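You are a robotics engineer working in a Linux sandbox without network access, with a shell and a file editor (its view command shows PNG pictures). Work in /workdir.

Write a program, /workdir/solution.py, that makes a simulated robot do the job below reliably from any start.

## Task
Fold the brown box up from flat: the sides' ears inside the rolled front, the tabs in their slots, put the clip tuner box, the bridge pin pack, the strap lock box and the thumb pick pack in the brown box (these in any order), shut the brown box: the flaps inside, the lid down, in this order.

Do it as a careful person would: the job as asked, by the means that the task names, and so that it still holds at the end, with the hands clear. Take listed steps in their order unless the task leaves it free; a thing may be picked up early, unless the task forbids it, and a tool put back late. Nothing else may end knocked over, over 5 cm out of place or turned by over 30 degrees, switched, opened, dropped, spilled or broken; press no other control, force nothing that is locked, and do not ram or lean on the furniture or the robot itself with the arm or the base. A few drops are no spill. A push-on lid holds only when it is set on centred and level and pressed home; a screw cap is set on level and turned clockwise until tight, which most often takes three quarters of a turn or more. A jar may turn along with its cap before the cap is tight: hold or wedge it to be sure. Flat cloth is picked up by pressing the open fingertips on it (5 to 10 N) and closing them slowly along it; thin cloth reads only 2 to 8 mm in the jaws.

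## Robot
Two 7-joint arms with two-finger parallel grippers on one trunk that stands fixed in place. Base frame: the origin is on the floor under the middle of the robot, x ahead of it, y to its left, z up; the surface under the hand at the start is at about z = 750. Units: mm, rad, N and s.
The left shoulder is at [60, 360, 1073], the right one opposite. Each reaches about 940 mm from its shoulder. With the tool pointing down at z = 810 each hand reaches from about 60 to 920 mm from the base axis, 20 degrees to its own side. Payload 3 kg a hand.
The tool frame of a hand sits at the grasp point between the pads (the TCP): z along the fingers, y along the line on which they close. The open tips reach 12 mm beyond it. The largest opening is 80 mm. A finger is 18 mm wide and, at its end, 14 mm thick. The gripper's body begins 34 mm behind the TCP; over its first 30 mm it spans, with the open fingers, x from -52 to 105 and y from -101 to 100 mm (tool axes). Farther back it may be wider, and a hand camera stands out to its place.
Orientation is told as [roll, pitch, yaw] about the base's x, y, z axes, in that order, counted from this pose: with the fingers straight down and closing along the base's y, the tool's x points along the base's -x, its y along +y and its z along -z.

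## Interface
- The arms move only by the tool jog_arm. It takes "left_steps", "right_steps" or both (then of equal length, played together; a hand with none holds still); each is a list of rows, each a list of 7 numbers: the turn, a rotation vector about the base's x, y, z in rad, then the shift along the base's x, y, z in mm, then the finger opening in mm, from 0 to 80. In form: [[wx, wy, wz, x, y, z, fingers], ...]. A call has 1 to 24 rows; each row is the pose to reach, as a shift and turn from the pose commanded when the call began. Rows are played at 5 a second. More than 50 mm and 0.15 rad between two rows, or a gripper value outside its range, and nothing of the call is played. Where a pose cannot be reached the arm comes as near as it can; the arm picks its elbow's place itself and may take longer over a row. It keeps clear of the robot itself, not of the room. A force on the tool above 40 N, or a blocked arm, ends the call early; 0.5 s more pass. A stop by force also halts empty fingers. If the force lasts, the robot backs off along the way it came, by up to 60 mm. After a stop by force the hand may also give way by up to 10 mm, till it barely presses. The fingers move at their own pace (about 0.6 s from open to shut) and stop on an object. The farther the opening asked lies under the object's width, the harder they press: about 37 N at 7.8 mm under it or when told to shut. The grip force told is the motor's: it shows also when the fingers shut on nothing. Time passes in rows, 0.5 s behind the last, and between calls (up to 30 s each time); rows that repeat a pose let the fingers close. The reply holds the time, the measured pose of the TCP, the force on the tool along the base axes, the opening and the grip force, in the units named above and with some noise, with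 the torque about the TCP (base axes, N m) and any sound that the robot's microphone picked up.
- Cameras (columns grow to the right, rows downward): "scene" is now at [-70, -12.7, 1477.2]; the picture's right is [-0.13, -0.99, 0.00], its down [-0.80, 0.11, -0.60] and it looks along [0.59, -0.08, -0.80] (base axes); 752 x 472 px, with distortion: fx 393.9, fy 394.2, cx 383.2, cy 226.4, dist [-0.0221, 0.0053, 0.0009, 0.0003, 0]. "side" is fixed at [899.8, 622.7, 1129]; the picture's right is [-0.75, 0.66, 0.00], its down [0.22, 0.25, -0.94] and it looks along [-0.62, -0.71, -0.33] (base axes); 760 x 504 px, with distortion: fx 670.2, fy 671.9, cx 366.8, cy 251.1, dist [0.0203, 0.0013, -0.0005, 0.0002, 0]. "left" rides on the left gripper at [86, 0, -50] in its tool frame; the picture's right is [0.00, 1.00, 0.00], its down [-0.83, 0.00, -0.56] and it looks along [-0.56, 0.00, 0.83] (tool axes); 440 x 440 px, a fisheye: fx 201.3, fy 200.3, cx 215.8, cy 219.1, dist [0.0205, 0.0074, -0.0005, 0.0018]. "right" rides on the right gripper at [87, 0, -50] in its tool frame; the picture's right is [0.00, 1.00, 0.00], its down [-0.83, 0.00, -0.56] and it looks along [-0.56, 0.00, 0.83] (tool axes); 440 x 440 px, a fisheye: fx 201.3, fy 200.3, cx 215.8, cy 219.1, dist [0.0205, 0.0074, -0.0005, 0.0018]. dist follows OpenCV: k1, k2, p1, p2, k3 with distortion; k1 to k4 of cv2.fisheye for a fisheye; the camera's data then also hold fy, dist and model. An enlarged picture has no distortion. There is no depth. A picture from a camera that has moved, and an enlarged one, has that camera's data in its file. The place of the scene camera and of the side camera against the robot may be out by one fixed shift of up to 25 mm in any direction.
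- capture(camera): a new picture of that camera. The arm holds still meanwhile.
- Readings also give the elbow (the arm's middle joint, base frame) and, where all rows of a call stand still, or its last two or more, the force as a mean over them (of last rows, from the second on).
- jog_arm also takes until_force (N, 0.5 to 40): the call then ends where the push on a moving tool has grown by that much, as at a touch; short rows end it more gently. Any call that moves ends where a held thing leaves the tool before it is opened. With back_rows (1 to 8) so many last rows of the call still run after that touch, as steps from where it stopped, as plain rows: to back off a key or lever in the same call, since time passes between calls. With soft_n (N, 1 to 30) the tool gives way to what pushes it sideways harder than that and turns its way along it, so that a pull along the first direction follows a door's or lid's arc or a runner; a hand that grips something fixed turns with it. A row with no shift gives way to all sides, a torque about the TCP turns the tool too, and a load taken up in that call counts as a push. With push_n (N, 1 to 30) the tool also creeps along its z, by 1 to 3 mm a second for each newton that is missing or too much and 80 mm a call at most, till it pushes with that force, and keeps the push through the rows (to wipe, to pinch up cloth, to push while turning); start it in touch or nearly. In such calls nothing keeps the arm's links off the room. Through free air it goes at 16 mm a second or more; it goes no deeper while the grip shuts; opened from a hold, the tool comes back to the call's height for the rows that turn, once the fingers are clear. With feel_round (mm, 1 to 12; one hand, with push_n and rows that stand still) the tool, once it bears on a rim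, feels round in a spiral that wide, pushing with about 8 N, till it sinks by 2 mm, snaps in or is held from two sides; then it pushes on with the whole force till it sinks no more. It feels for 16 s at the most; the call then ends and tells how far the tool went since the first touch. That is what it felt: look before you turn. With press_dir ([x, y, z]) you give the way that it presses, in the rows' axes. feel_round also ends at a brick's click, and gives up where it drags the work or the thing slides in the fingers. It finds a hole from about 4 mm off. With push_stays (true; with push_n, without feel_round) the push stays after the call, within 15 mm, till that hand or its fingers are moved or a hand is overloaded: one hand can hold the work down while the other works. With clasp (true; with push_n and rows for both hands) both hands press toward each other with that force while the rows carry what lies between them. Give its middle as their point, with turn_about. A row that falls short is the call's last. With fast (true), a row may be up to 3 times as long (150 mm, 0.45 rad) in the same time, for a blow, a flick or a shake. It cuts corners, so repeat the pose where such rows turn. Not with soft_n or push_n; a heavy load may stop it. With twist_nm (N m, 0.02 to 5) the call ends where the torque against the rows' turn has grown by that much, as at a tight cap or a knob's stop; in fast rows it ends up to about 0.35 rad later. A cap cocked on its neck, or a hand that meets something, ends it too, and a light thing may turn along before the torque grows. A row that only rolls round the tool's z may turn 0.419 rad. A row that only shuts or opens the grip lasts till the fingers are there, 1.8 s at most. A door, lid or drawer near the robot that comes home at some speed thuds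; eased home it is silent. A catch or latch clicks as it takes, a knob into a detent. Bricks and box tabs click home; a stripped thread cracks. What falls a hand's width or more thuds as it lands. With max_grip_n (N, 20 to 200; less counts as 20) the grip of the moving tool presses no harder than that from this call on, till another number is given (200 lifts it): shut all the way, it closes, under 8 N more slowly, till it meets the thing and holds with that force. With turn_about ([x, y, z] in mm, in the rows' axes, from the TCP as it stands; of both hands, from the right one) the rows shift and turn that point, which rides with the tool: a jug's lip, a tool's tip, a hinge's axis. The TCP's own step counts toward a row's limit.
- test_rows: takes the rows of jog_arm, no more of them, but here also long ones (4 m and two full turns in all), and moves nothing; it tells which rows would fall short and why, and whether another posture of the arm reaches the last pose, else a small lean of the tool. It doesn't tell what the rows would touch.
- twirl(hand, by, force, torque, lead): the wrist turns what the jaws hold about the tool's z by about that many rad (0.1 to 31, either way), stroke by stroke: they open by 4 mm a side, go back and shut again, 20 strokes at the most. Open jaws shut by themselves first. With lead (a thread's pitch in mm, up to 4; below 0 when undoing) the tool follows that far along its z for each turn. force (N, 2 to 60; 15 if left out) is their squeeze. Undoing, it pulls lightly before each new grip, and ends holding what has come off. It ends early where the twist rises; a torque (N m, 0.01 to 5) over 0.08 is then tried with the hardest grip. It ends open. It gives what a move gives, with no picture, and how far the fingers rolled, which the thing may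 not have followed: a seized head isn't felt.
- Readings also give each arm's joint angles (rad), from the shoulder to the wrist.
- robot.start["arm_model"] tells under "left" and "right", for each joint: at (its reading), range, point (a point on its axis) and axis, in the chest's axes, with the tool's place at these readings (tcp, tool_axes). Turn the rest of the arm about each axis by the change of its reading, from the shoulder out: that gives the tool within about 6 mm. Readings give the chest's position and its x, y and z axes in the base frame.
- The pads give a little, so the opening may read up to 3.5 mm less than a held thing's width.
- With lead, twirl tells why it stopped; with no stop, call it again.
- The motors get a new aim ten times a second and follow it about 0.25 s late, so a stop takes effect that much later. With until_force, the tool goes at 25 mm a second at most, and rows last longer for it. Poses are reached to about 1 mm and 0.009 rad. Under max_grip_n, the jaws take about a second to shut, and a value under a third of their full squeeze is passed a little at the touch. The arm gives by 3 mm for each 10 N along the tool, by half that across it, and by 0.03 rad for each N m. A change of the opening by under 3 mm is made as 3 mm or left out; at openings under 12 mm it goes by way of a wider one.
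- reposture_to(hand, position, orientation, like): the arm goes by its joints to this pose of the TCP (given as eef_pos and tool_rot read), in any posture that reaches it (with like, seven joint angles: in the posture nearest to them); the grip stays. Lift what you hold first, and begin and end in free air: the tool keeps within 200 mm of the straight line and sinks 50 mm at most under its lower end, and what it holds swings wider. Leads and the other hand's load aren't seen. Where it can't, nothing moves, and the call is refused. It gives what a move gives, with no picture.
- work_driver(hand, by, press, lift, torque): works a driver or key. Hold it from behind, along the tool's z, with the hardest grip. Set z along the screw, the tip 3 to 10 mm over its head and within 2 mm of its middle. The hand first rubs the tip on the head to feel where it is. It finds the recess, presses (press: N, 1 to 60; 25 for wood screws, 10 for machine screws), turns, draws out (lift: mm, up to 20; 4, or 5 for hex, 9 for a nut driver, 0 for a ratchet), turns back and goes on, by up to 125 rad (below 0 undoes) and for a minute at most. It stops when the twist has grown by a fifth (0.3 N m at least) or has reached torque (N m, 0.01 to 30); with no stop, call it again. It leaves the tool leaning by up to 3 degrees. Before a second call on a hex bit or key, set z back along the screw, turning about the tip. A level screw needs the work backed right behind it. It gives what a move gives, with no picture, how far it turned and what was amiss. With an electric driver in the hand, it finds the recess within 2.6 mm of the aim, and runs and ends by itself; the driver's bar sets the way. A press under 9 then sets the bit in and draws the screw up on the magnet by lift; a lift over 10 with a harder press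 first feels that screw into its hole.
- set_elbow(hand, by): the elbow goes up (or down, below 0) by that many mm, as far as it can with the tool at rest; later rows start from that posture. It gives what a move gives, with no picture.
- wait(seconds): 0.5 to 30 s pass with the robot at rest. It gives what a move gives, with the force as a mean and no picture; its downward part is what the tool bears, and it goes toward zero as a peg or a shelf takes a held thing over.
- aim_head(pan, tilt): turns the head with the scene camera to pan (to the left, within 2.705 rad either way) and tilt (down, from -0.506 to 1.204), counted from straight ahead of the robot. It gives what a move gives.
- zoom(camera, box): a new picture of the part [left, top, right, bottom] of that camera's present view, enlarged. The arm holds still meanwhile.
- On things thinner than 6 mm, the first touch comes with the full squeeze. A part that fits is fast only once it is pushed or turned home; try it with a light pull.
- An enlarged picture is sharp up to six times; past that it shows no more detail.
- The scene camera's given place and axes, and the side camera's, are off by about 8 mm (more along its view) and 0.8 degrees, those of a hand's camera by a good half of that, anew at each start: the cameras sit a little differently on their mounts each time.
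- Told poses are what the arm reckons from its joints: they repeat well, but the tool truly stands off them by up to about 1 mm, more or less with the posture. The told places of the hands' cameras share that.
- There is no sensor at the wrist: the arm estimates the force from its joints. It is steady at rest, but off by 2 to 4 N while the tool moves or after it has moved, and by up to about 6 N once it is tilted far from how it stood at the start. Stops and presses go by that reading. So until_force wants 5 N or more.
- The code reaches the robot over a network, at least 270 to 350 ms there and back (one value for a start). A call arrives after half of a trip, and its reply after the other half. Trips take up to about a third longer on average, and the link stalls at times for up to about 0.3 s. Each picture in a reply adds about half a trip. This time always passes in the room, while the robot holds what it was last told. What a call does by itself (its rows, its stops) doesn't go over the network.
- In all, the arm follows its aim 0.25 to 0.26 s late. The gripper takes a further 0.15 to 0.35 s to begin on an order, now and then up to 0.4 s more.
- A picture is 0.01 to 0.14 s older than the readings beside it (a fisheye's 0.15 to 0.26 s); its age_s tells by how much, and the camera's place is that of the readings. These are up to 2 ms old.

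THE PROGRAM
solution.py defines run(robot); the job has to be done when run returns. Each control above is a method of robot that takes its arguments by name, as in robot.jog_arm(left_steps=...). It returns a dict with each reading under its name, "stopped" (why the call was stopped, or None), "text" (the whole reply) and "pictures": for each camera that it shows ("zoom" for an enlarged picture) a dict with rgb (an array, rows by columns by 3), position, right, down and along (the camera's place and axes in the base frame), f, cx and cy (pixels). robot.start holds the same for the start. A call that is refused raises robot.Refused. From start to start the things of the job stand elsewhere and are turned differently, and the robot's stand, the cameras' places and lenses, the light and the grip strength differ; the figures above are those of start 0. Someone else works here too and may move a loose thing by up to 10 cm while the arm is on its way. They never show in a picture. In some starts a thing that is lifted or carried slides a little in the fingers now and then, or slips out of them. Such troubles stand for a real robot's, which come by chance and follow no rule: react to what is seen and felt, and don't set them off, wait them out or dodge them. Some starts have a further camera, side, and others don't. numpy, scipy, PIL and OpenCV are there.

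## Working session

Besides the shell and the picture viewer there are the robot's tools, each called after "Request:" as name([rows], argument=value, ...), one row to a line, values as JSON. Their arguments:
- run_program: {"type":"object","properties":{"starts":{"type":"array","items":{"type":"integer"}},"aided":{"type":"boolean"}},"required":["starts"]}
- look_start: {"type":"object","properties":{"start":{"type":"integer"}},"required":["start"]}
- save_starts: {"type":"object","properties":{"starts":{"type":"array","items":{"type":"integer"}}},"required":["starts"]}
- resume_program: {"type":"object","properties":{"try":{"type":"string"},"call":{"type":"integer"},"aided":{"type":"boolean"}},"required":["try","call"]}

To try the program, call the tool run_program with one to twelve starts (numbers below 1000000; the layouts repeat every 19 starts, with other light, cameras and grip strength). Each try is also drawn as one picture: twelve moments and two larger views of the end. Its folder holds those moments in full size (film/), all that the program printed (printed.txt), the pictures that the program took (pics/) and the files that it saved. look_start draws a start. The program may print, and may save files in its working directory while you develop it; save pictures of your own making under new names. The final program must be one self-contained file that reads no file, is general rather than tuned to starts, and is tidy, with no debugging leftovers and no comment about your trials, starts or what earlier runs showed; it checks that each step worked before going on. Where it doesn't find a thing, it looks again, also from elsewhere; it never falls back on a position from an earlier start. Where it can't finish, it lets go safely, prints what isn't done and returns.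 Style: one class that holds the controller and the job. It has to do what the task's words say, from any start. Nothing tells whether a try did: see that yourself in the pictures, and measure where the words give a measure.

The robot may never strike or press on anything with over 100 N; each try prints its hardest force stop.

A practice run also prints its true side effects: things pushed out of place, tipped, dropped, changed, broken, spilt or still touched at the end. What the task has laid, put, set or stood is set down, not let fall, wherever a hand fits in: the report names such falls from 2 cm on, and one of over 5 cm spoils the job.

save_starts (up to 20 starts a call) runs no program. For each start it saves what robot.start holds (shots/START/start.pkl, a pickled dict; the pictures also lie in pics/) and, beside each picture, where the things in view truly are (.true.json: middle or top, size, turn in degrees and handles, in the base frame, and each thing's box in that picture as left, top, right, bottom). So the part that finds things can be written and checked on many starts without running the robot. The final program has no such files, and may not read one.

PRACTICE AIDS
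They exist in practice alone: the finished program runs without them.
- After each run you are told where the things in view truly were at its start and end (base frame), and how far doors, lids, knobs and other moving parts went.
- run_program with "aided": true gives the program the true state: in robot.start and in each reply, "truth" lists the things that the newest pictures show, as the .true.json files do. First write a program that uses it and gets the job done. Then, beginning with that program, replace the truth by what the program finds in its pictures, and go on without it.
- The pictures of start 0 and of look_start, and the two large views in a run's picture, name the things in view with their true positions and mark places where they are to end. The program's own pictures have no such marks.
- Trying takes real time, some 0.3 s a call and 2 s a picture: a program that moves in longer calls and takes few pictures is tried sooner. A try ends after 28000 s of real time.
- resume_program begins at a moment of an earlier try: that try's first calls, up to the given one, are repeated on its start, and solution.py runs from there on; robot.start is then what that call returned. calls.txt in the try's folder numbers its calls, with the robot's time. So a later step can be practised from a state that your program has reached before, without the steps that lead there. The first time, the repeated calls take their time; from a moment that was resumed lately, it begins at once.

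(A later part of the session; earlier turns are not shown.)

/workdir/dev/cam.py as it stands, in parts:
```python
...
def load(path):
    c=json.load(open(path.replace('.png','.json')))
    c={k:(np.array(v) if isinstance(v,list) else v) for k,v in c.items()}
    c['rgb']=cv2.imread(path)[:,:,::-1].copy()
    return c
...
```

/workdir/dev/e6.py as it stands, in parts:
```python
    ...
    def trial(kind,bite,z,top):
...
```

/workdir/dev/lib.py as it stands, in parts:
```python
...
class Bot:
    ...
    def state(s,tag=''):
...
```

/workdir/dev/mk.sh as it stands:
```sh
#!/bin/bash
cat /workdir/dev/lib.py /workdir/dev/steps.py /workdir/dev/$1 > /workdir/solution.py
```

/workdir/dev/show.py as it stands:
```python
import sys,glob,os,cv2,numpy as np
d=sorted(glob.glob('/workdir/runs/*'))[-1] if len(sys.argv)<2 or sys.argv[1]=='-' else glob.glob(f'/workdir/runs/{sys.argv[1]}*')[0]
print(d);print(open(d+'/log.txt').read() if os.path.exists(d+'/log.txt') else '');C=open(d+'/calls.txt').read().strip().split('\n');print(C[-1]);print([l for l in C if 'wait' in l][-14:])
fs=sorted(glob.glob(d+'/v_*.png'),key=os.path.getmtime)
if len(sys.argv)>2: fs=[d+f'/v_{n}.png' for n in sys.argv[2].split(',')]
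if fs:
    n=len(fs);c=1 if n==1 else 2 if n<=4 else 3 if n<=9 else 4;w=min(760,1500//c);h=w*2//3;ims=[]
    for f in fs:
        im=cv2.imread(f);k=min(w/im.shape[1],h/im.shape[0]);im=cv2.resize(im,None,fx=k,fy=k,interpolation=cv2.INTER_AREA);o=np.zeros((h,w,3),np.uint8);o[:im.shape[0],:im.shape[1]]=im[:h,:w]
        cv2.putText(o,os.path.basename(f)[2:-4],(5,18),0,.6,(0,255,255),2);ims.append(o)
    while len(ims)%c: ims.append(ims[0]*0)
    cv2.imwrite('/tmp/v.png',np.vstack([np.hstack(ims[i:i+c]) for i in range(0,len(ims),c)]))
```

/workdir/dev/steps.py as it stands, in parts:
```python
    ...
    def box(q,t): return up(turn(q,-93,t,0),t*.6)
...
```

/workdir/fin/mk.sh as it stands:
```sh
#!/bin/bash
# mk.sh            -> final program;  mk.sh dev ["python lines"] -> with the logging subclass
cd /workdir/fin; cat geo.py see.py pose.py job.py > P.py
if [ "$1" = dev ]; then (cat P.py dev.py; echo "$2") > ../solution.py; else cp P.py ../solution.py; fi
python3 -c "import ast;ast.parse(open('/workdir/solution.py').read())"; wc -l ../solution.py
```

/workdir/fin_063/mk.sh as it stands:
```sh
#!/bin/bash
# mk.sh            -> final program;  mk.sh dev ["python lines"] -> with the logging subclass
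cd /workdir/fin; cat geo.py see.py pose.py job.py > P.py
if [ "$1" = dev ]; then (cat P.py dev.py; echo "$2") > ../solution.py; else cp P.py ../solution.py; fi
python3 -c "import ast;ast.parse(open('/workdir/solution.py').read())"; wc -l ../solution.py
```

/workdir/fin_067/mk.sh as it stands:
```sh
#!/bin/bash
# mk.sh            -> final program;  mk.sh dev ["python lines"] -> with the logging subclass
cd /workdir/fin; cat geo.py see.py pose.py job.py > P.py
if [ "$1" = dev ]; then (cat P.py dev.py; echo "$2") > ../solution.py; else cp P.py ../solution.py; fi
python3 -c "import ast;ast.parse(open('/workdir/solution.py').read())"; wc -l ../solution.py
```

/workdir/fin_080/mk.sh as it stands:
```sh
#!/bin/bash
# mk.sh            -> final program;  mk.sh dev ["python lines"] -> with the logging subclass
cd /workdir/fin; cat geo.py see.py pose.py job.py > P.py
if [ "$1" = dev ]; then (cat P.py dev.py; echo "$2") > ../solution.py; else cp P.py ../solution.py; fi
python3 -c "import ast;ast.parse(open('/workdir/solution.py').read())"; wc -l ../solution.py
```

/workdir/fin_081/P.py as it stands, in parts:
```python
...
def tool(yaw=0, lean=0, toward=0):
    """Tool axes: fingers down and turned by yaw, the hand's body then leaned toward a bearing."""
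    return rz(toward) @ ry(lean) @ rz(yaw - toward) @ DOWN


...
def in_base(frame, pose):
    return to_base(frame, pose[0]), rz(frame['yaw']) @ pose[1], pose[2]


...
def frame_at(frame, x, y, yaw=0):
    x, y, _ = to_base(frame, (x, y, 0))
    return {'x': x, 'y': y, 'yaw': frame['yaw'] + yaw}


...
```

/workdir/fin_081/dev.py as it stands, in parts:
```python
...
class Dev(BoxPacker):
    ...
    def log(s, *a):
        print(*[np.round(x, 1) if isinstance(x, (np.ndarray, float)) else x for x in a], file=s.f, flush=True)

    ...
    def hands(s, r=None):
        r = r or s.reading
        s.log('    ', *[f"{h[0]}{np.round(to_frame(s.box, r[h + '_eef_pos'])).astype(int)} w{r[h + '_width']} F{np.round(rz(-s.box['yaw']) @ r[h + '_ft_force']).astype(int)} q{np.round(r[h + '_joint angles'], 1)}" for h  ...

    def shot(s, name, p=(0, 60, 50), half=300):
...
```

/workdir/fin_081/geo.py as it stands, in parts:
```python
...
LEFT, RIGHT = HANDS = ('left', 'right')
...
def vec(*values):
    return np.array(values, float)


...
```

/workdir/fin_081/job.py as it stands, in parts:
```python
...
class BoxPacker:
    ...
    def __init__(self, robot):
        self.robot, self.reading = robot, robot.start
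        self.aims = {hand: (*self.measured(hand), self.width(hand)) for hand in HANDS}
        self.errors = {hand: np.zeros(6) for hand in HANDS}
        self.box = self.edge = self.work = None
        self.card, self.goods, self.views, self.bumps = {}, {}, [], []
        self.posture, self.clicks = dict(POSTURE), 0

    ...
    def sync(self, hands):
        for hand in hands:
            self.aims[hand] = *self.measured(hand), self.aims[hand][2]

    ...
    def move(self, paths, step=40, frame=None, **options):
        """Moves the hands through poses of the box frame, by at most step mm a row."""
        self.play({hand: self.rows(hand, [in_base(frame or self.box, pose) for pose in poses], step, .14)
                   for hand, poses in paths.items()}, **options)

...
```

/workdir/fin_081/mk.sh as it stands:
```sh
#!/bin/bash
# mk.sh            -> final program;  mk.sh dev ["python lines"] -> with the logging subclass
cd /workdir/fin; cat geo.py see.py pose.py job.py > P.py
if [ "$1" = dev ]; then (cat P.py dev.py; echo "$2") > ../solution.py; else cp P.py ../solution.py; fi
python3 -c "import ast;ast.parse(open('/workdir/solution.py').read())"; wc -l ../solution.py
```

```bash
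cd /workdir/fin; python3 show.py 81 -g 'to=|click' | cut -c1-200; cat x3.py; python3 show.py 83 | cut -c1-200 | tail -50
```

```text
== 081_start0
  ! 461.7 latch:1214 heard: click, click
 475.9 at(157,-86,4.2) moved(2,16,0.8) err(3.1,0.1,0.4) fr=90/89 to=90/89 in=90/90 fs=90 ffe=90/90 ns=90 nfe=90/90 q0.87 F5,6  #217 roll the front in 90,9
  shot 1 end fr=89 to=88 in=92 li=94 fl=86 fs=90 fw=88 ffe=90 nfe=90 [1. 1. 1.] 0.0
== 081_start3
  ! 426.0 latch:1214 heard: click, click
 434.9 at(161,-69,5.7) moved(1,17,0.3) err(2.1,0.7,0.7) fr=90/90 to=90/82 in=90/97 fs=90 ffe=90/90 ns=90 nfe=90/90 q0.85 F4,5  #198 roll the front in 90,9
 506.3 at(144,-104,-0.0) moved(-4,-1,-0.0) err(2.0,-0.7,0.0) to=90/80 fl=58/62 q0.99 F4,4  #231 flap 62
 535.0 at(144,-104,0.0) moved(-0,-0,0.0) err(1.7,0.8,0.1) to=90/80 q0.90 F2,3  #249 pack the clip tuner bo
 566.6 at(144,-105,0.1) moved(0,-0,0.1) err(1.8,0.5,0.1) to=90/80 q0.99 F2,3  #266 pack the thumb pick pa
 593.7 at(144,-105,0.1) moved(-0,0,0.0) err(1.8,0.5,0.1) to=90/80 q0.90 F2,3  #283 pack the strap lock bo
 624.2 at(143,-104,-0.0) moved(-0,0,-0.1) err(1.5,0.7,0.0) to=90/80 q0.91 F2,4 
  shot 1 trouble fr=90 to=80 in=99 li=-2 fl=62 fw=87 ffe=90 nw=86 nfe=90 [-1. -1.  1.] 0.0
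 638.5 at(144,-104,0.0) moved(0,0,0.0) err(1.8,1.0,0.1) to=90/80 q0.91 F1,3 
 675.0 at(144,-104,0.0) moved(-0,-0,-0.0) err(1.6,0.6,0.1) to=90/80 q0.91 F3,3  #328 pack the bridge pin pa
 712.5 at(145,-105,0.2) moved(2,-0,0.2) err(1.3,0.1,0.2) to=90/80 in=90/99 ba=31 li=-3/-0 q0.96 F7,8  #345 raise the lid 32,6
 747.4 at(148,-108,0.9) moved(3,-3,0.7) err(2.9,0.1,1.0) to=90/80 in=90/99 ba=95 li=80/92 fl=89/88 q0.83 F8,6  #364 swing the lid over 90,
 753.5 at(146,-106,0.2) moved(-2,2,-0.7) err(1.0,1.6,0.2) to=90/80 in=90/99 ba=91/89 li=88/92 fl=89/88 q0.97 F2,2  #370 press the lid down
  shot 2 end fr=90 to=80 in=99 li=92 fl=88 fs=90 fw=88 ffe=90 nfe=90 [-1. -2.  1.] 0.0
== 081_start7
  shot 1 trouble fr=-0 to=-0 in=0 ba=-0 li=0 fs=-0 ffe=-0 ns=-0 nw=0 nbe=0 [-0. -1.  1.] 0.0
  ! 480.8 latch:1214 heard: click, click
 494.7 at(167,0,4.6) moved(1,17,0.5) err(1.3,-0.1,0.4) fr=90/89 to=90/89 in=90/90 fs=90 ffe=90/90 ns=90 nfe=90/90 q0.86 F3,8  #211 roll the front in 90,9
  shot 2 end fr=89 to=88 in=91 li=94 fl=86 fs=90 ffe=90 nfe=90 [-0. -0.  1.] 0.0
== 081_start8
 411.9 at(111,-201,32.0) moved(-3,-109,28.4) err(-0.0,-21.7,1.1) fr=75/51 to=80/48 in=84/63 fs=84/83 ffe=83/82 ns=82/82 nfe=83/83 q0.61 F4,11 
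  shot 1 trouble fr=59 to=45 in=76 ba=2 fs=90 ffe=88 fbe=-25 ns=90 nfe=91 nbe=-25 [ 1. 21.  1.] 0.0
 437.9 at(102,-188,31.8) moved(-0,15,-0.2) err(-1.6,-6.1,-0.1) fr=54/51 to=82/45 in=78/64 fs=83/82 ffe=84/81 ns=85/81 nfe=84/82 q0.74 F4,7 
  shot 2 trouble fr=56 to=79 in=33 ba=2 fs=90 ffe=88 fbe=-24 ns=86 nfe=92 nbe=-25 [ 1. 10.  2.] 0.0
 461.6 at(100,-186,31.7) moved(-0,3,-0.1) err(-1.6,-8.2,-0.2) fr=56/51 to=80/53 in=84/36 fs=82/81 ffe=84/80 ns=80/81 nfe=84/82 q0.78 F4,8 
  shot 3 trouble fr=83 to=64 in=66 ba=2 fs=90 ffe=89 fbe=-24 ns=90 nfe=89 nbe=-25 [-0.  7.  1.] 0.0
 485.3 at(101,-188,32.0) moved(-1,-3,0.4) err(-1.2,-9.1,0.2) fr=57/51 to=82/53 in=84/36 fs=82/81 ffe=84/80 ns=85/81 nfe=84/82 q0.64 F4,3 
  shot 4 end fr=51 to=53 in=36 fs=81 fw=87 ffe=80 fbe=-24 ns=81 nfe=82 [1. 9. 1.] 0.0
== 081_start9
  shot 1 trouble fr=-0 to=1 in=0 li=-2 fs=79 fw=88 ffe=79 fbe=-24 ns=80 nfe=83 [0. 1. 1.] 1.0
  ! 376.2 latch:1214 heard: click, click
 391.7 at(120,-22,2.5) moved(3,16,-0.1) err(1.9,0.2,0.3) fr=90/89 to=90/85 in=90/94 fs=90/89 ffe=90/90 ns=90 nfe=90/90 q0.82 F4,10  #177 roll the front in 90,9
  shot 3 trouble fr=89 to=85 in=94 ba=2 fs=89 ffe=90 fbe=90 ns=89 nfe=90 nbe=93 [-2. -1.  1.] 0.0
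  shot 4 trouble fr=90 to=85 in=94 ba=91 li=39 fw=87 ffe=90 fbe=94 nfe=90 nbe=94 [  3. -28.   1.] -1.0
  shot 5 trouble fr=90 to=85 in=94 ba=91 li=39 fw=87 ffe=90 fbe=94 nfe=90 nbe=94 [ -0. -29.   1.] 1.0
  shot 6 trouble fr=90 to=85 in=94 ba=58 li=64 fs=89 fw=86 ffe=90 fbe=100 nw=71 [-0. -4.  1.] 1.0
  shot 7 trouble fr=90 to=85 in=94 ba=60 li=64 fs=90 fw=87 ffe=90 fbe=96 nw=70 [-0. -2.  1.] 1.0
  shot 8 end fr=90 to=85 in=94 li=42 fl=63 fs=90 fw=87 ffe=90 nfe=90 [-2. -6.  1.] -2.0
== 081_start11
  ! 478.5 latch:1214 heard: click, click
 487.9 at(156,-100,5.1) moved(1,15,1.1) err(0.8,-1.4,0.0) fr=90/90 to=90/81 in=90/98 fs=90 ffe=90/90 ns=90 nfe=90/90 q0.78 F3,6  #210 roll the front in 90,9
 519.4 at(155,-101,5.6) moved(-1,-0,0.5) err(0.4,-0.8,0.5) to=90/80 in=90/99 fbe=85 nbe=85 q0.82 F4,3  #224 near back ear
 558.2 at(149,-137,0.2) moved(-1,-1,0.2) err(1.1,-0.6,0.1) to=90/78 in=90/101 fl=62/62 q0.72 F5,2  #242 flap 62
 590.0 at(149,-137,0.2) moved(0,-0,0.0) err(1.5,-1.1,0.1) to=90/78 in=90/101 q0.73 F3,2  #260 pack the clip tuner bo
 621.4 at(149,-137,0.2) moved(0,0,-0.0) err(1.5,-0.8,0.1) to=90/78 in=90/101 q0.72 F3,2  #277 pack the bridge pin pa
 652.4 at(149,-137,0.2) moved(-0,-1,0.0) err(1.3,-1.3,0.1) to=90/78 in=90/101 q0.72 F4,2  #294 pack the thumb pick pa
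 683.4 at(149,-137,0.3) moved(0,0,0.0) err(0.4,-1.1,0.2) to=90/78 in=90/101 q0.72 F3,3  #311 pack the strap lock bo
 724.1 at(150,-137,0.7) moved(1,-0,0.4) err(-0.5,-1.1,0.6) to=90/78 in=90/101 ba=36 li=-4/4 q0.76 F8,15  #328 raise the lid 32,6
 762.1 at(152,-141,1.4) moved(2,-4,0.7) err(0.5,0.0,1.3) to=90/78 in=90/101 ba=91 li=83/94 fl=89/86 q0.78 F7,7  #347 swing the lid over 90,
 768.1 at(150,-142,0.9) moved(-3,-1,-0.5) err(-2.0,-0.9,0.8) to=90/78 in=90/101 ba=87/88 li=93/94 fl=51/86 q0.86 F3,2  #353 press the lid down
  shot 1 end fr=90 to=78 in=101 li=94 fl=86 fs=90 fw=88 ffe=90 nfe=90 [2. 1. 1.] -1.0
== 081_start12
  ! 470.9 latch:1214 heard: click, click
 485.2 at(171,-44,4.4) moved(1,17,0.0) err(2.1,-0.5,0.2) fr=90/89 to=90/89 in=90/90 fs=90 ffe=90/90 ns=90 nfe=90/90 q0.81 F3,6  #214 roll the front in 90,9
  shot 1 end fr=89 to=88 in=91 li=92 fl=88 fs=90 fw=88 ffe=90 nfe=90 [-1. -0.  1.] 0.0
== 081_start14
  ! 453.1 latch:1214 heard: click, click
 467.9 at(170,-47,5.3) moved(2,17,0.2) err(0.9,0.9,0.2) fr=90/89 to=90/89 in=90/90 fs=90 ffe=90/90 ns=90 nfe=90/90 q0.88 F3,10  #207 roll the front in 90,9
  shot 1 end fr=89 to=88 in=92 li=92 fl=88 fw=88 ffe=90 nfe=90 [-2.  0.  1.] -1.0
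== 081_start15
  shot 7 end fr=-0 to=-0 in=0 li=0 fl=0 fw=0 ffe=-0 nfe=-0 [-1.  0.  1.] 0.0
== 081_start18
  ! 487.4 latch:1214 heard: click, click
 502.1 at(166,-59,1.5) moved(1,16,0.1) err(1.0,-0.6,0.3) fr=90/89 to=90/86 in=90/93 fs=90 ffe=90/90 ns=90 nfe=90/90 q0.75 F3,4  #225 roll the front in 90,9
  shot 2 end fr=90 to=84 in=95 li=92 fl=88 ffe=90 nfe=90 [-0. -0.  1.] 0.0
Dev.STOP='roll'
_shot=Dev.shot
Dev.shot=lambda s,n,p=(0,-70,40),half=130:_shot(s,n,p,half)
_ach=BoxPacker.achieve
BoxPacker.achieve=lambda s,w,d,st,e=None,a=3:_ach(s,w,d,st,e,1)
def move(s,*a,**k):
    BoxPacker.move(s,*a,**k)
    if traceback.extract_stack()[-2].name in('latch','release'):
        s.k=getattr(s,'k',0)+1;s.log(s.now);s.hands()
        if s.k>=FROM: s.shot('l')
Dev.move=move
== 083_start8
resumed ir/runs/081_start8/state.pkl ['fold the front 18']
383.8
     l[ 69 135 118] w29.5 F[-2 -1  0] q[-0.7  1.   1.2  2.2 -1.1  0.6 -0.3] r[  0 -71  25] w25.9 F[ 3 -1  4] q[-1.5 -0.9  2.   2.4  1.4  0.8 -0.5]
385.8
     l[ 69 118 118] w29.5 F[-2 -1  0] q[-0.7  1.   1.2  2.2 -1.1  0.6 -0.3] r[  0 -71  26] w9.0 F[ 1 -1  7] q[-1.4 -0.9  2.   2.4  1.4  0.8 -0.5]
  ! 389.8 latch:1214 heard: click, click
389.8
     l[ 70 118 118] w29.5 F[-2 -2  0] q[-0.7  1.   1.2  2.2 -1.1  0.6 -0.3] r[  0 -71  24] w15.1 F[ 3  0 -1] q[-1.4 -0.9  2.1  2.4  1.4  0.8 -0.5]
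  shot 1 l fr=89 to=86 in=93 ba=2 fs=89 fw=87 ffe=90 fbe=-25 ns=89 nfe=90 [-0. 17.  1.] 0.0
392.2
     l[ 69 118 118] w29.5 F[-3 -2  0] q[-0.7  1.   1.2  2.2 -1.1  0.6 -0.3] r[  0 -71  24] w9.0 F[ 3  0 -1] q[-1.4 -0.9  2.1  2.4  1.4  0.8 -0.5]
  shot 2 l fr=90 to=87 in=94 ba=2 fs=89 fw=87 ffe=90 fbe=-25 ns=89 nfe=90 [-0. 18.  2.] 0.0
396.6
     l[ 70 118 118] w29.5 F[-2 -2  0] q[-0.7  1.   1.2  2.2 -1.1  0.6 -0.3] r[  0 -71  24] w15.1 F[ 2  0 -1] q[-1.4 -0.9  2.1  2.4  1.4  0.8 -0.5]
  shot 3 l fr=89 to=89 in=90 ba=2 fs=89 fw=87 ffe=90 fbe=-25 ns=89 nfe=90 [-0. 18.  1.] 0.0
399.3
     l[ 70 118 118] w29.5 F[-2 -1  0] q[-0.7  1.   1.2  2.2 -1.1  0.6 -0.3] r[ -1 -71  74] w24.1 F[ 0  2 -1] q[-1.3 -0.9  1.9  2.4  1.2  0.9 -0.4]
  shot 4 l fr=89 to=89 in=90 ba=2 fs=89 fw=87 ffe=90 fbe=-25 ns=89 nfe=90 [-0. 18.  1.] 0.0
 406.8 at(107,-74,4.5) moved(1,17,0.9) err(0.8,-0.3,0.6) fr=90/89 to=90/89 in=90/90 fs=90/89 ffe=90/90 ns=90 nfe=90/90 q0.80 F3,7  #195 roll the front in 90,9
  shot 5 end fr=89 to=89 in=90 li=-2 fl=0 fs=89 fw=87 ffe=90 nw=85 nfe=90 [-1.  0.  1.] -1.0
END 410.4 4
```

```bash
cd /workdir/runs; sed -n 162,186p 081_start8/calls.txt; echo; sed -n 190,210p 081_start11/calls.txt; echo;  sed -n 178,198p 081_start3/calls.txt
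```

```text
162 349.1 s capture
163 351.3 s wait
164 354.1 s jog_arm
165 356.3 s jog_arm
166 358.2 s jog_arm
167 363.8 s jog_arm
168 365.3 s jog_arm
169 367.7 s jog_arm
170 370.4 s jog_arm
171 374.3 s jog_arm
172 377.0 s jog_arm
173 380.0 s jog_arm
174 382.1 s jog_arm
175 386.1 s jog_arm
176 388.2 s jog_arm
177 392.3 s jog_arm
178 394.3 s jog_arm
179 398.4 s jog_arm
180 404.9 s jog_arm
181 406.9 s jog_arm
182 409.3 s jog_arm
183 410.4 s reposture_to
184 411.9 s reposture_to
185 412.2 s capture
186 412.9 s capture

190 444.5 s jog_arm
191 446.1 s jog_arm
192 448.5 s jog_arm
193 450.4 s jog_arm
194 453.7 s jog_arm
195 456.6 s jog_arm
196 459.5 s jog_arm
197 461.7 s jog_arm
198 466.0 s jog_arm
199 468.4 s jog_arm
200 472.3 s jog_arm
201 474.4 s jog_arm
202 478.5 s jog_arm
203 480.4 s jog_arm
204 482.5 s jog_arm
205 484.8 s jog_arm
206 486.4 s reposture_to
207 487.9 s reposture_to
208 488.2 s capture
209 489.0 s capture
210 491.0 s wait

178 392.7 s jog_arm
179 394.2 s jog_arm
180 397.1 s jog_arm
181 399.0 s jog_arm
182 402.2 s jog_arm
183 404.8 s jog_arm
184 407.9 s jog_arm
185 409.9 s jog_arm
186 413.9 s jog_arm
187 416.0 s jog_arm
188 420.0 s jog_arm
189 422.2 s jog_arm
190 426.0 s jog_arm
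191 428.1 s jog_arm
192 430.1 s jog_arm
193 432.3 s jog_arm
194 433.5 s reposture_to
195 434.9 s reposture_to
196 435.2 s capture
197 435.8 s capture
198 437.9 s wait
```

```bash
cd /workdir/fin; cat > x4.py <<'EOF'
def run(robot):
    s = Dev.__new__(Dev)
    Dev.__init__(s, robot)
    H = pickle.load(open(f'/workdir/runs/{SRC}/state.pkl', 'rb'))
    st = [v for v in H.values() if v['finished'][-1].startswith('fold the front')][-1]
    aims = s.aims; s.__dict__.update(st); s.aims = aims
    s.aims[RIGHT] = in_base(s.box, (vec(0, -71.5, 24), tool(), 0)) if EXACT else aims[RIGHT]
    s.box.update(frame_at(s.box, 0, 16.8))
    s.sync([RIGHT])
    def fingers(z, opening): return vec(0, -71.5 + 0, z + 12), tool(), opening
    s.hands(); s.shot('a', (0, -70, 40), 130)
    def go(rows, step=3, **k):
        s.move({RIGHT: [fingers(*r) for r in rows]}, step, **k); s.log(s.now, rows); s.hands(); s.shot('l', (0, -70, 40), 130)
    try: trial(s, go)
    except Exception: s.log(traceback.format_exc())
EXACT = False
EOF
grep -n "fingers(29, 44)" -A3 job.py; ./mk.sh dev "$(cat x4.py)
SRC='081_start8'
def trial(s, go):
    for c in range(4):
        go([(6,0),(6,0)]); go([(9,0),(9,15),(9,15)]); go([(3,15),(0,15),(0,15)]); go([(12,15),(12,0),(12,0),(12,0)])
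"
```

```text
558:        self.move({RIGHT: [fingers(29, 44), fingers(29, 27), fingers(29, 27), fingers(12, 27)]}, 8)
559-        self.box.update(frame_at(self.box, 0, 16.8))
560-        for cycle in range(3):
561-            for _ in range(5):
1609 ../solution.py
```

Request:
resume_program(try="081_start8", call=174, aided=true)

```text
start 8: the program ran to its end; ended at 387 s after 4 calls; force stops 1, the hardest at 40 N; side effects: order box roll is still touched; picture: runs/084_start8/film.png
truly, at the start (base frame, mm): brown box middle [485.0, -165.0, 751.0], turned 6.0 degrees; clip tuner box middle [469.0, -442.0, 759.0], turned -82.0 degrees; brown box inside top [485.0, -163.0, 753.0], turned 6.0 degrees; bridge pin pack middle [438.0, 317.0, 758.0], turned 7.0 degrees; strap lock box middle [546.0, -430.0, 759.0], turned -75.0 degrees; thumb pick pack middle [619.0, 248.0, 758.0], turned -78.0 degrees; brown box lid flap middle [448.0, 168.0, 751.0], turned to 0.0 degrees (shut 90.0, open 0.0); brown box right lid wing middle [543.0, 74.0, 751.0], turned to 0.0 degrees (shut 90.0, open 0.0); brown box lid middle [460.0, 62.0, 751.0], turned to 0.0 degrees (shut 90.0, open 0.0); cross screwdriver middle [695.0, 170.0, 765.0], turned -97.0 degrees; brown box left lid wing middle [376.0, 56.0, 751.0], turned to 0.0 degrees (shut 90.0, open 0.0); brown box right back ear middle [566.0, -39.0, 751.0], turned to 0.0 degrees (shut 90.0, open 0.0); brown box back wall middle [472.0, -49.0, 751.0], turned to -0.0 degrees (shut 90.0, open 0.0); brown box inner wall middle [504.0, -337.0, 751.0], turned to 0.0 degrees (shut 90.0, open 0.0); brown box wall top middle [501.0, -309.0, 751.0], turned to -0.0 degrees (shut 90.0, open 0.0); brown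 box left front ear middle [405.0, -292.0, 751.0], turned to -0.0 degrees (shut 90.0, open 0.0)
truly, at the end (base frame, mm): brown box middle [471.0, -76.0, 751.0], turned 4.0 degrees; clip tuner box middle [469.0, -442.0, 759.0], turned -82.0 degrees; brown box inside top [471.0, -74.0, 753.0], turned 4.0 degrees; bridge pin pack middle [438.0, 317.0, 758.0], turned 7.0 degrees; strap lock box middle [546.0, -430.0, 759.0], turned -75.0 degrees; thumb pick pack middle [619.0, 248.0, 758.0], turned -78.0 degrees; brown box inner wall middle [476.0, -160.0, 779.0], turned to 108.6 degrees (shut 90.0, open 0.0); brown box front wall middle [477.0, -167.0, 777.0], turned to 89.8 degrees (shut 90.0, open 0.0); brown box wall top middle [477.0, -164.0, 803.0], turned to 69.7 degrees (shut 90.0, open 0.0); brown box left front ear middle [436.0, -167.0, 777.0], turned to 89.6 degrees (shut 90.0, open 0.0); brown box right front ear middle [517.0, -162.0, 777.0], turned to 89.6 degrees (shut 90.0, open 0.0); brown box right back ear middle [545.0, 43.0, 776.0], turned to -24.6 degrees (shut 90.0, open 0.0); brown box left side middle [401.0, -80.0, 777.0], turned to 88.3 degrees (shut 90.0, open 0.0); brown box right side middle [541.0, -72.0, 777.0], turned to 88.3 degrees (shut 90.0, open 0.0); brown box back wall middle [464.0, 41.0, 752.0], turned to 1.8 degrees (shut 90.0, open 0.0); brown box right lid wing middle [522.0, 159.0, 773.0], turned to 87.1 degrees (shut 90.0, open 0.0)
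truly, parts that move: brown box lid flap turns from 90 (shut) to 0 (open) degrees: 0 at the start, 0 to 0.3 on the way, 0.3 at the end; brown box right lid wing turns from 90 (shut) to 0 (open) degrees: 0 at the start, 0 to 87.3 on the way, 87.1 at the end; brown box lid turns from 90 (shut) to 0 (open) degrees: 0 at the start, -0.5 to 0 on the way, -0.5 at the end; brown box left lid wing turns from 90 (shut) to 0 (open) degrees: 0 at the start, 0 to 85.6 on the way, 85.6 at the end; brown box right back ear turns from 90 (shut) to 0 (open) degrees: 0 at the start, -24.6 to 0 on the way, -24.6 at the end; brown box back wall turns from 90 (shut) to 0 (open) degrees: -0 at the start, -0 to 1.9 on the way, 1.8 at the end; brown box inner wall turns from 90 (shut) to 0 (open) degrees: 0 at the start, 0 to 109.8 on the way, 108.6 at the end; brown box wall top turns from 90 (shut) to 0 (open) degrees: -0 at the start, -0 to 95.9 on the way, 69.7 at the end
```

```bash
cd /workdir/fin; python3 show.py 84 | cut -c1-220
```

```text
== 084_start8
NO STATE
     l[ 68 117 117] w29.5 F[-1  0  0] q[-0.7  1.   1.2  2.2 -1.1  0.7 -0.3] r[  1 -73  27] w9.0 F[ 0 -1 11] q[-1.5 -0.9  2.1  2.4  1.3  0.8 -0.5]
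  shot 1 a fr=90 to=70 in=110 ba=2 fs=88 fw=87 ffe=90 fbe=-25 ns=88 nfe=90 [-1. 16.  1.] 0.0
384.6 [(6, 0), (6, 0)]
     l[ 68 117 118] w29.5 F[-1  0  0] q[-0.7  1.   1.2  2.2 -1.1  0.7 -0.3] r[  1 -73  27] w9.0 F[-3 -4 36] q[-1.5 -0.9  2.1  2.4  1.3  0.8 -0.5]
  shot 2 l fr=90 to=72 in=109 ba=2 fs=88 fw=87 ffe=90 fbe=-25 ns=88 nfe=90 [-1. 16.  1.] 0.0
  ! 386.8 go:1601 stopped in row 2 (right hand): the force on the tool passed its limit at 40 N (the reading
     l[ 68 117 117] w29.5 F[-2  0  0] q[-0.7  1.   1.2  2.2 -1.1  0.7 -0.3] r[ -1 -70  21] w18.0 F[2 1 1] q[-1.5 -0.9  2.1  2.4  1.3  0.8 -0.5]
Traceback (most recent call last):
  File "solution.py", line 1602, in run
    try: trial(s, go)
         ~~~~~^^^^^^^
  File "solution.py", line 1608, in trial
    go([(6,0),(6,0)]); go([(9,0),(9,15),(9,15)]); go([(3,15),(0,15),(0,15)]); go([(12,15),(12,0),(12,0),(12,0)])
                       ~~^^^^^^^^^^^^^^^^^^^^^^^
  File "solution.py", line 1601, in go
    s.move({RIGHT: [fingers(*r) for r in rows]}, step, **k); s.log(s.now, rows); s.hands(); s.shot('l', (0, -70, 40), 130)
    ~~~~~~^^^^^^^^^^^^^^^^^^^^^^^^^^^^^^^^^^^^^^^^^^^^^^^^^
  File "solution.py", line 1511, in move
    super().move(*a, **k)
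    ~~~~~~~~~~~~^^^^^^^^^
  File "solution.py", line 718, in move
    self.play({hand: self.rows(hand, [in_base(frame or self.box, pose) for pose in poses], step, .14)
    ~~~~~~~~~^^^^^^^^^^^^^^^^^^^^^^^^^^^^^^^^^^^^^^^^^^^^^^^^^^^^^^^^^^^^^^^^^^^^^^^^^^^^^^^^^^^^^^^^
  File "solution.py", line 701, in play
    raise RuntimeError(stop or 'out of reach')
RuntimeError: stopped in row 2 (right hand): the force on the tool passed its limit at 40 N (the readings are from after the stop); the commanded pose is now the measured one
```

View /tmp/v.png

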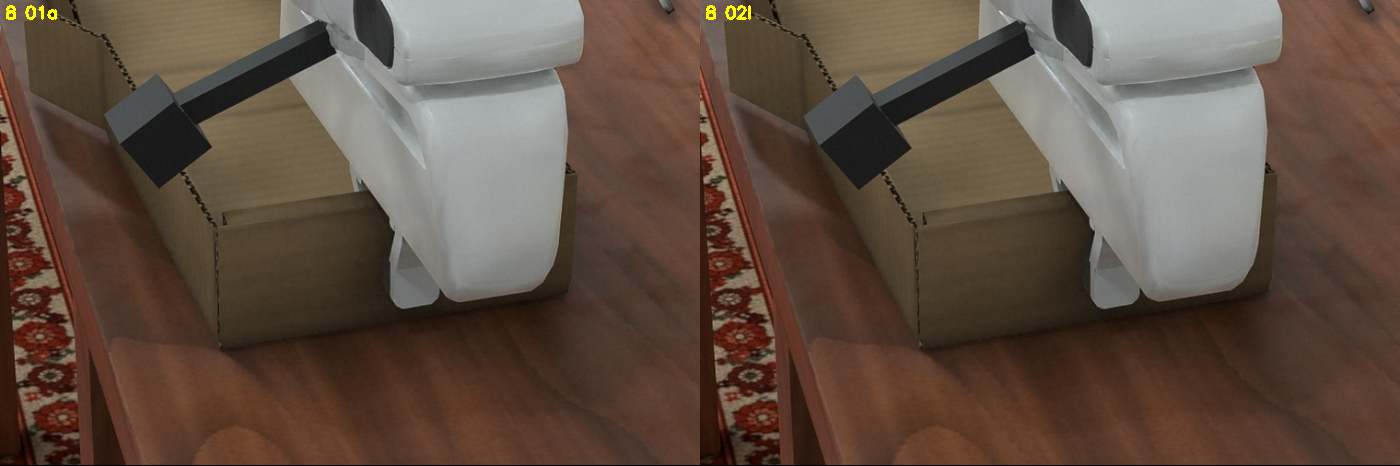

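```bash
cd /workdir/fin; ./mk.sh dev "$(cat x4.py)
SRC='081_start8'
def trial(s, go):
    go([(13,0),(13,15),(13,15)]); go([(13,11),(13,11),(13,11)]); go([(6,11),(6,11)]); go([(3,11),(3,11)]); go([(0,11),(0,11)]); go([(12,11),(12,24),(12,24)])
"
```

```text
1608 ../solution.py
```

Request:
resume_program(try="081_start8", call=174, aided=true)

```text
start 8: the program ran to its end; ended at 397 s after 14 calls; force stops 0; side effects: order box front is still touched; order box inner is still touched; picture: runs/085_start8/film.png
truly, at the start (base frame, mm): brown box middle [485.0, -165.0, 751.0], turned 6.0 degrees; clip tuner box middle [469.0, -442.0, 759.0], turned -82.0 degrees; brown box inside top [485.0, -163.0, 753.0], turned 6.0 degrees; bridge pin pack middle [438.0, 317.0, 758.0], turned 7.0 degrees; strap lock box middle [546.0, -430.0, 759.0], turned -75.0 degrees; thumb pick pack middle [619.0, 248.0, 758.0], turned -78.0 degrees; brown box lid flap middle [448.0, 168.0, 751.0], turned to 0.0 degrees (shut 90.0, open 0.0); brown box right lid wing middle [543.0, 74.0, 751.0], turned to 0.0 degrees (shut 90.0, open 0.0); brown box lid middle [460.0, 62.0, 751.0], turned to 0.0 degrees (shut 90.0, open 0.0); cross screwdriver middle [695.0, 170.0, 765.0], turned -97.0 degrees; brown box left lid wing middle [376.0, 56.0, 751.0], turned to 0.0 degrees (shut 90.0, open 0.0); brown box right back ear middle [566.0, -39.0, 751.0], turned to 0.0 degrees (shut 90.0, open 0.0); brown box back wall middle [472.0, -49.0, 751.0], turned to -0.0 degrees (shut 90.0, open 0.0); brown box inner wall middle [504.0, -337.0, 751.0], turned to 0.0 degrees (shut 90.0, open 0.0); brown box wall top middle [501.0, -309.0, 751.0], turned to -0.0 degrees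 (shut 90.0, open 0.0); brown box left front ear middle [405.0, -292.0, 751.0], turned to -0.0 degrees (shut 90.0, open 0.0)
truly, at the end (base frame, mm): brown box middle [469.0, -82.0, 752.0], turned 4.0 degrees; clip tuner box middle [469.0, -442.0, 759.0], turned -82.0 degrees; brown box inside top [469.0, -80.0, 753.0], turned 4.0 degrees; bridge pin pack middle [438.0, 317.0, 758.0], turned 7.0 degrees; strap lock box middle [546.0, -430.0, 759.0], turned -75.0 degrees; thumb pick pack middle [619.0, 248.0, 758.0], turned -78.0 degrees; brown box inner wall middle [475.0, -160.0, 781.0], turned to 94.2 degrees (shut 90.0, open 0.0); brown box front wall middle [476.0, -174.0, 777.0], turned to 88.5 degrees (shut 90.0, open 0.0); brown box wall top middle [475.0, -171.0, 803.0], turned to 67.4 degrees (shut 90.0, open 0.0); brown box left front ear middle [435.0, -173.0, 778.0], turned to 89.5 degrees (shut 90.0, open 0.0); brown box right back ear middle [543.0, 37.0, 776.0], turned to -24.6 degrees (shut 90.0, open 0.0); brown box right side middle [539.0, -77.0, 777.0], turned to 88.1 degrees (shut 90.0, open 0.0); brown box left side middle [400.0, -87.0, 777.0], turned to 88.1 degrees (shut 90.0, open 0.0); brown box back wall middle [462.0, 35.0, 752.0], turned to 1.5 degrees (shut 90.0, open 0.0); brown box right lid wing middle [519.0, 154.0, 772.0], turned to 87.1 degrees (shut 90.0, open 0.0); brown box left back ear middle [380.0, 26.0, 776.0], turned to -24.7 degrees (shut 90.0, open 0.0)
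truly, parts that move: brown box lid flap turns from 90 (shut) to 0 (open) degrees: 0 at the start, 0 to 0 on the way, 0 at the end; brown box right lid wing turns from 90 (shut) to 0 (open) degrees: 0 at the start, 0 to 87.1 on the way, 87.1 at the end; brown box lid turns from 90 (shut) to 0 (open) degrees: 0 at the start, 0 to 0 on the way, 0 at the end; brown box left lid wing turns from 90 (shut) to 0 (open) degrees: 0 at the start, 0 to 0 on the way, 0 at the end; brown box right back ear turns from 90 (shut) to 0 (open) degrees: 0 at the start, -24.6 to 0 on the way, -24.6 at the end; brown box back wall turns from 90 (shut) to 0 (open) degrees: -0 at the start, -0 to 2.1 on the way, 1.5 at the end; brown box inner wall turns from 90 (shut) to 0 (open) degrees: 0 at the start, 0 to 109.8 on the way, 94.2 at the end; brown box wall top turns from 90 (shut) to 0 (open) degrees: -0 at the start, -0 to 72.7 on the way, 67.4 at the end
```

```bash
cd /workdir/fin; python3 show.py - | sed 's/l\[.*\] r\[/r[/; s/ q\[.*//' | cut -c1-120
```

```text
== 085_start8
NO STATE
     r[  1 -73  27] w9.0 F[ 0 -1 11]
  shot 1 a fr=90 to=70 in=110 ba=2 fs=88 fw=87 fbe=-25 ns=88 nfe=90 nbe=-25 [-1. 16.  1.] 0.0
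384.4 [(13, 0), (13, 15), (13, 15)]
     r[  0 -70  22] w15.8 F[4 1 2]
  shot 2 l fr=89 to=73 in=99 ba=2 fs=88 fw=87 fbe=-25 ns=88 nfe=90 nbe=-25 [-1. 15.  1.] 0.0
  ! 386.1 go:1601 stopped in row 2 (right hand): the held thing left the tool; the commanded pose is now the
     r[  0 -70  22] w10.4 F[ 3 -1  2]
387.6 [(13, 11), (13, 11), (13, 11)]
     r[  0 -72  24] w11.2 F[1 0 2]
  shot 3 l fr=89 to=70 in=103 ba=2 fs=88 fw=87 fbe=-25 ns=88 nfe=90 nbe=-25 [-1. 14.  2.] 0.0
389.8 [(6, 11), (6, 11)]
     r[  0 -72  21] w11.9 F[ 3 -2  9]
  shot 4 l fr=90 to=70 in=107 ba=2 fs=88 fw=87 fbe=-25 ns=88 nfe=90 nbe=-25 [-1. 15.  1.] 0.0
391.6 [(3, 11), (3, 11)]
     r[  0 -72  21] w11.5 F[-2 -2 18]
  shot 5 l fr=90 to=70 in=107 ba=2 fs=88 fw=87 fbe=-25 ns=88 nfe=90 nbe=-25 [-1. 15.  1.] 0.0
393.4 [(0, 11), (0, 11)]
     r[  0 -72  21] w11.9 F[-2 -2 26]
  shot 6 l fr=90 to=70 in=107 ba=2 fs=88 fw=87 fbe=-25 ns=88 nfe=90 nbe=-25 [-1. 15.  1.] 0.0
396.4 [(12, 11), (12, 24), (12, 24)]
     r[  0 -72  24] w24.1 F[2 0 0]
  shot 7 l fr=88 to=67 in=94 ba=2 fs=88 fw=87 fbe=-25 ns=88 nfe=90 nbe=-25 [-3. 10.  2.] 0.0
```

```bash
cd /workdir/fin; ./mk.sh dev "$(cat x4.py)
SRC='081_start8'
def trial(s, go):
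    w=9.3
    go([(13,0),(13,15),(13,15)]); go([(13,w),(13,w),(13,w)]); go([(6,w),(6,w)]); go([(3,w),(3,w)]); go([(0,w),(0,w)]); go([(12,w),(12,24),(12,24)])
"
```

```text
1609 ../solution.py
```

Request:
resume_program(try="081_start8", call=174, aided=true)

```text
start 8: the program ran to its end; ended at 398 s after 14 calls; force stops 0; side effects: none; picture: runs/086_start8/film.png
truly, at the start (base frame, mm): brown box middle [485.0, -165.0, 751.0], turned 6.0 degrees; clip tuner box middle [469.0, -442.0, 759.0], turned -82.0 degrees; brown box inside top [485.0, -163.0, 753.0], turned 6.0 degrees; bridge pin pack middle [438.0, 317.0, 758.0], turned 7.0 degrees; strap lock box middle [546.0, -430.0, 759.0], turned -75.0 degrees; thumb pick pack middle [619.0, 248.0, 758.0], turned -78.0 degrees; brown box lid flap middle [448.0, 168.0, 751.0], turned to 0.0 degrees (shut 90.0, open 0.0); brown box right lid wing middle [543.0, 74.0, 751.0], turned to 0.0 degrees (shut 90.0, open 0.0); brown box lid middle [460.0, 62.0, 751.0], turned to 0.0 degrees (shut 90.0, open 0.0); cross screwdriver middle [695.0, 170.0, 765.0], turned -97.0 degrees; brown box left lid wing middle [376.0, 56.0, 751.0], turned to 0.0 degrees (shut 90.0, open 0.0); brown box right back ear middle [566.0, -39.0, 751.0], turned to 0.0 degrees (shut 90.0, open 0.0); brown box back wall middle [472.0, -49.0, 751.0], turned to -0.0 degrees (shut 90.0, open 0.0); brown box inner wall middle [504.0, -337.0, 751.0], turned to 0.0 degrees (shut 90.0, open 0.0); brown box wall top middle [501.0, -309.0, 751.0], turned to -0.0 degrees (shut 90.0, open 0.0); brown box left front ear middle [405.0, -292.0, 751.0], turned to -0.0 degrees (shut 90.0, open 0.0)
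truly, at the end (base frame, mm): brown box middle [468.0, -75.0, 751.0], turned 4.0 degrees; clip tuner box middle [469.0, -442.0, 759.0], turned -82.0 degrees; brown box inside top [468.0, -73.0, 753.0], turned 4.0 degrees; bridge pin pack middle [438.0, 317.0, 758.0], turned 7.0 degrees; strap lock box middle [546.0, -430.0, 759.0], turned -75.0 degrees; thumb pick pack middle [619.0, 248.0, 758.0], turned -78.0 degrees; brown box front wall middle [474.0, -167.0, 777.0], turned to 89.4 degrees (shut 90.0, open 0.0); brown box inner wall middle [474.0, -160.0, 777.0], turned to 94.4 degrees (shut 90.0, open 0.0); brown box wall top middle [474.0, -163.0, 802.0], turned to 84.8 degrees (shut 90.0, open 0.0); brown box left front ear middle [434.0, -166.0, 777.0], turned to 89.6 degrees (shut 90.0, open 0.0); brown box right back ear middle [542.0, 44.0, 776.0], turned to -24.6 degrees (shut 90.0, open 0.0); brown box right side middle [538.0, -71.0, 777.0], turned to 89.0 degrees (shut 90.0, open 0.0); brown box left side middle [399.0, -80.0, 777.0], turned to 89.0 degrees (shut 90.0, open 0.0); brown box back wall middle [461.0, 41.0, 752.0], turned to 1.9 degrees (shut 90.0, open 0.0); brown box right lid wing middle [519.0, 160.0, 773.0], turned to 87.1 degrees (shut 90.0, open 0.0); brown box left back ear middle [380.0, 33.0, 776.0], turned to -24.7 degrees (shut 90.0, open 0.0)
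truly, parts that move: brown box lid flap turns from 90 (shut) to 0 (open) degrees: 0 at the start, 0 to 0 on the way, 0 at the end; brown box right lid wing turns from 90 (shut) to 0 (open) degrees: 0 at the start, 0 to 87.1 on the way, 87.1 at the end; brown box lid turns from 90 (shut) to 0 (open) degrees: 0 at the start, 0 to 0 on the way, 0 at the end; brown box left lid wing turns from 90 (shut) to 0 (open) degrees: 0 at the start, 0 to 0 on the way, 0 at the end; brown box right back ear turns from 90 (shut) to 0 (open) degrees: 0 at the start, -24.6 to 0 on the way, -24.6 at the end; brown box back wall turns from 90 (shut) to 0 (open) degrees: -0 at the start, -0 to 1.9 on the way, 1.9 at the end; brown box inner wall turns from 90 (shut) to 0 (open) degrees: 0 at the start, 0 to 109.8 on the way, 94.4 at the end; brown box wall top turns from 90 (shut) to 0 (open) degrees: -0 at the start, -0 to 84.8 on the way, 84.8 at the end
```

```bash
cd /workdir/fin; python3 show.py - | sed 's/l\[.*\] r\[/r[/; s/ q\[.*//; s/ ba=.*\[/ [/' | cut -c1-120
```

```text
== 086_start8
NO STATE
     r[  1 -73  27] w9.0 F[ 0 -1 11]
  shot 1 a fr=90 to=70 in=110 [-1. 16.  1.] 0.0
384.8 [(13, 0), (13, 15), (13, 15)]
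     r[  0 -70  22] w15.8 F[3 0 2]
  shot 2 l fr=89 to=73 in=99 [-1. 15.  2.] 0.0
  ! 386.7 go:1601 stopped in row 2 (right hand): the held thing left the tool; the commanded pose is now the
     r[  0 -70  22] w9.4 F[3 1 1]
388.2 [(13, 9.3), (13, 9.3), (13, 9.3)]
     r[  0 -72  25] w9.4 F[3 2 0]
  shot 3 l fr=90 to=77 in=103 [-2. 17.  1.] 0.0
  ! 390.5 go:1601 heard: click, click
390.5 [(6, 9.3), (6, 9.3)]
     r[  0 -72  20] w9.4 F[4 1 6]
  shot 4 l fr=90 to=80 in=100 [-2. 17.  1.] 0.0
392.3 [(3, 9.3), (3, 9.3)]
     r[  0 -72  20] w9.4 F[ 2  0 14]
  shot 5 l fr=90 to=81 in=100 [-2. 17.  1.] 0.0
394.1 [(0, 9.3), (0, 9.3)]
     r[  1 -72  19] w9.4 F[-1  0 22]
  shot 6 l fr=90 to=85 in=96 [-2. 17.  2.] 0.0
396.9 [(12, 9.3), (12, 24), (12, 24)]
     r[  0 -72  24] w23.4 F[2 0 0]
  shot 7 l fr=89 to=85 in=94 [-3. 17.  1.] 0.0
```

```bash
cd /workdir/fin; ./mk.sh dev "$(cat x4.py)
SRC='081_start8'
def trial(s, go):
    for w in (8.6, 9.4, 15):
        go([(z,o) for z,o in ((13,15),(13,15),(13,w),(13,w),(0,w),(0,w),(0,w),(13,w))])
    go([(12,80),(12,80),(62,80)],40)
"
```

```text
1610 ../solution.py
```

Request:
resume_program(try="081_start8", call=174, aided=true)

```text
start 8: the program ran to its end; ended at 400 s after 9 calls; force stops 0; side effects: none; picture: runs/087_start8/film.png
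truly, at the start (base frame, mm): brown box middle [485.0, -165.0, 751.0], turned 6.0 degrees; clip tuner box middle [469.0, -442.0, 759.0], turned -82.0 degrees; brown box inside top [485.0, -163.0, 753.0], turned 6.0 degrees; bridge pin pack middle [438.0, 317.0, 758.0], turned 7.0 degrees; strap lock box middle [546.0, -430.0, 759.0], turned -75.0 degrees; thumb pick pack middle [619.0, 248.0, 758.0], turned -78.0 degrees; brown box lid flap middle [448.0, 168.0, 751.0], turned to 0.0 degrees (shut 90.0, open 0.0); brown box right lid wing middle [543.0, 74.0, 751.0], turned to 0.0 degrees (shut 90.0, open 0.0); brown box lid middle [460.0, 62.0, 751.0], turned to 0.0 degrees (shut 90.0, open 0.0); cross screwdriver middle [695.0, 170.0, 765.0], turned -97.0 degrees; brown box left lid wing middle [376.0, 56.0, 751.0], turned to 0.0 degrees (shut 90.0, open 0.0); brown box right back ear middle [566.0, -39.0, 751.0], turned to 0.0 degrees (shut 90.0, open 0.0); brown box back wall middle [472.0, -49.0, 751.0], turned to -0.0 degrees (shut 90.0, open 0.0); brown box inner wall middle [504.0, -337.0, 751.0], turned to 0.0 degrees (shut 90.0, open 0.0); brown box wall top middle [501.0, -309.0, 751.0], turned to -0.0 degrees (shut 90.0, open 0.0); brown box left front ear middle [405.0, -292.0, 751.0], turned to -0.0 degrees (shut 90.0, open 0.0)
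truly, at the end (base frame, mm): brown box middle [469.0, -74.0, 751.0], turned 4.0 degrees; clip tuner box middle [469.0, -442.0, 759.0], turned -82.0 degrees; brown box inside top [468.0, -72.0, 753.0], turned 4.0 degrees; bridge pin pack middle [438.0, 317.0, 758.0], turned 7.0 degrees; strap lock box middle [546.0, -430.0, 759.0], turned -75.0 degrees; thumb pick pack middle [619.0, 248.0, 758.0], turned -78.0 degrees; brown box wall top middle [475.0, -162.0, 802.0], turned to 90.0 degrees (shut 90.0, open 0.0); brown box inner wall middle [474.0, -158.0, 777.0], turned to 89.2 degrees (shut 90.0, open 0.0); brown box front wall middle [475.0, -166.0, 777.0], turned to 89.4 degrees (shut 90.0, open 0.0); brown box left front ear middle [435.0, -165.0, 777.0], turned to 89.6 degrees (shut 90.0, open 0.0); brown box right back ear middle [541.0, 45.0, 776.0], turned to -24.6 degrees (shut 90.0, open 0.0); brown box right side middle [538.0, -69.0, 777.0], turned to 89.2 degrees (shut 90.0, open 0.0); brown box left side middle [399.0, -79.0, 777.0], turned to 89.2 degrees (shut 90.0, open 0.0); brown box back wall middle [460.0, 43.0, 752.0], turned to 1.8 degrees (shut 90.0, open 0.0); brown box right lid wing middle [518.0, 162.0, 773.0], turned to 87.1 degrees (shut 90.0, open 0.0); brown box left back ear middle [380.0, 34.0, 776.0], turned to -24.7 degrees (shut 90.0, open 0.0)
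truly, parts that move: brown box lid flap turns from 90 (shut) to 0 (open) degrees: 0 at the start, 0 to 0 on the way, 0 at the end; brown box right lid wing turns from 90 (shut) to 0 (open) degrees: 0 at the start, 0 to 87.1 on the way, 87.1 at the end; brown box lid turns from 90 (shut) to 0 (open) degrees: 0 at the start, 0 to 0 on the way, 0 at the end; brown box left lid wing turns from 90 (shut) to 0 (open) degrees: 0 at the start, 0 to 0 on the way, 0 at the end; brown box right back ear turns from 90 (shut) to 0 (open) degrees: 0 at the start, -24.6 to 0 on the way, -24.6 at the end; brown box back wall turns from 90 (shut) to 0 (open) degrees: -0 at the start, -0 to 2 on the way, 1.8 at the end; brown box inner wall turns from 90 (shut) to 0 (open) degrees: 0 at the start, 0 to 109.8 on the way, 89.2 at the end; brown box wall top turns from 90 (shut) to 0 (open) degrees: -0 at the start, -0 to 90 on the way, 90 at the end
```

```bash
cd /workdir/fin; python3 show.py - | sed 's/l\[.*\] r\[/r[/; s/ q\[.*//; s/ ba=.*\[/ [/' | cut -c1-120
```

```text
== 087_start8
NO STATE
     r[  1 -73  27] w9.0 F[ 0 -1 11]
  shot 1 a fr=90 to=70 in=110 [-1. 16.  1.] 0.0
  ! 387.2 go:1601 heard: click, click
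387.2 [(13, 15), (13, 15), (13, 8.6), (13, 8.6), (0, 8.6), (0, 8.6), (0, 8.6), (13, 8.6)]
     r[ -1 -70  21] w9.4 F[ 0 -1  2]
  shot 2 l fr=90 to=82 in=99 [-3. 18.  3.] 0.0
392.5 [(13, 15), (13, 15), (13, 9.4), (13, 9.4), (0, 9.4), (0, 9.4), (0, 9.4), (13, 9.4)]
     r[  0 -70  21] w9.4 F[0 0 0]
  shot 3 l fr=90 to=90 in=91 [-3. 18.  3.] 0.0
397.5 [(13, 15), (13, 15), (13, 15), (13, 15), (0, 15), (0, 15), (0, 15), (13, 15)]
     r[ -1 -71  22] w15.5 F[ 1 -1 -1]
  shot 4 l fr=89 to=90 in=89 [-2. 18.  1.] 0.0
399.7 [(12, 80), (12, 80), (62, 80)]
     r[  0 -71  71] w79.6 F[ 1  0 -2]
  shot 5 l fr=89 to=90 in=89 [-2. 18.  1.] 0.0
```

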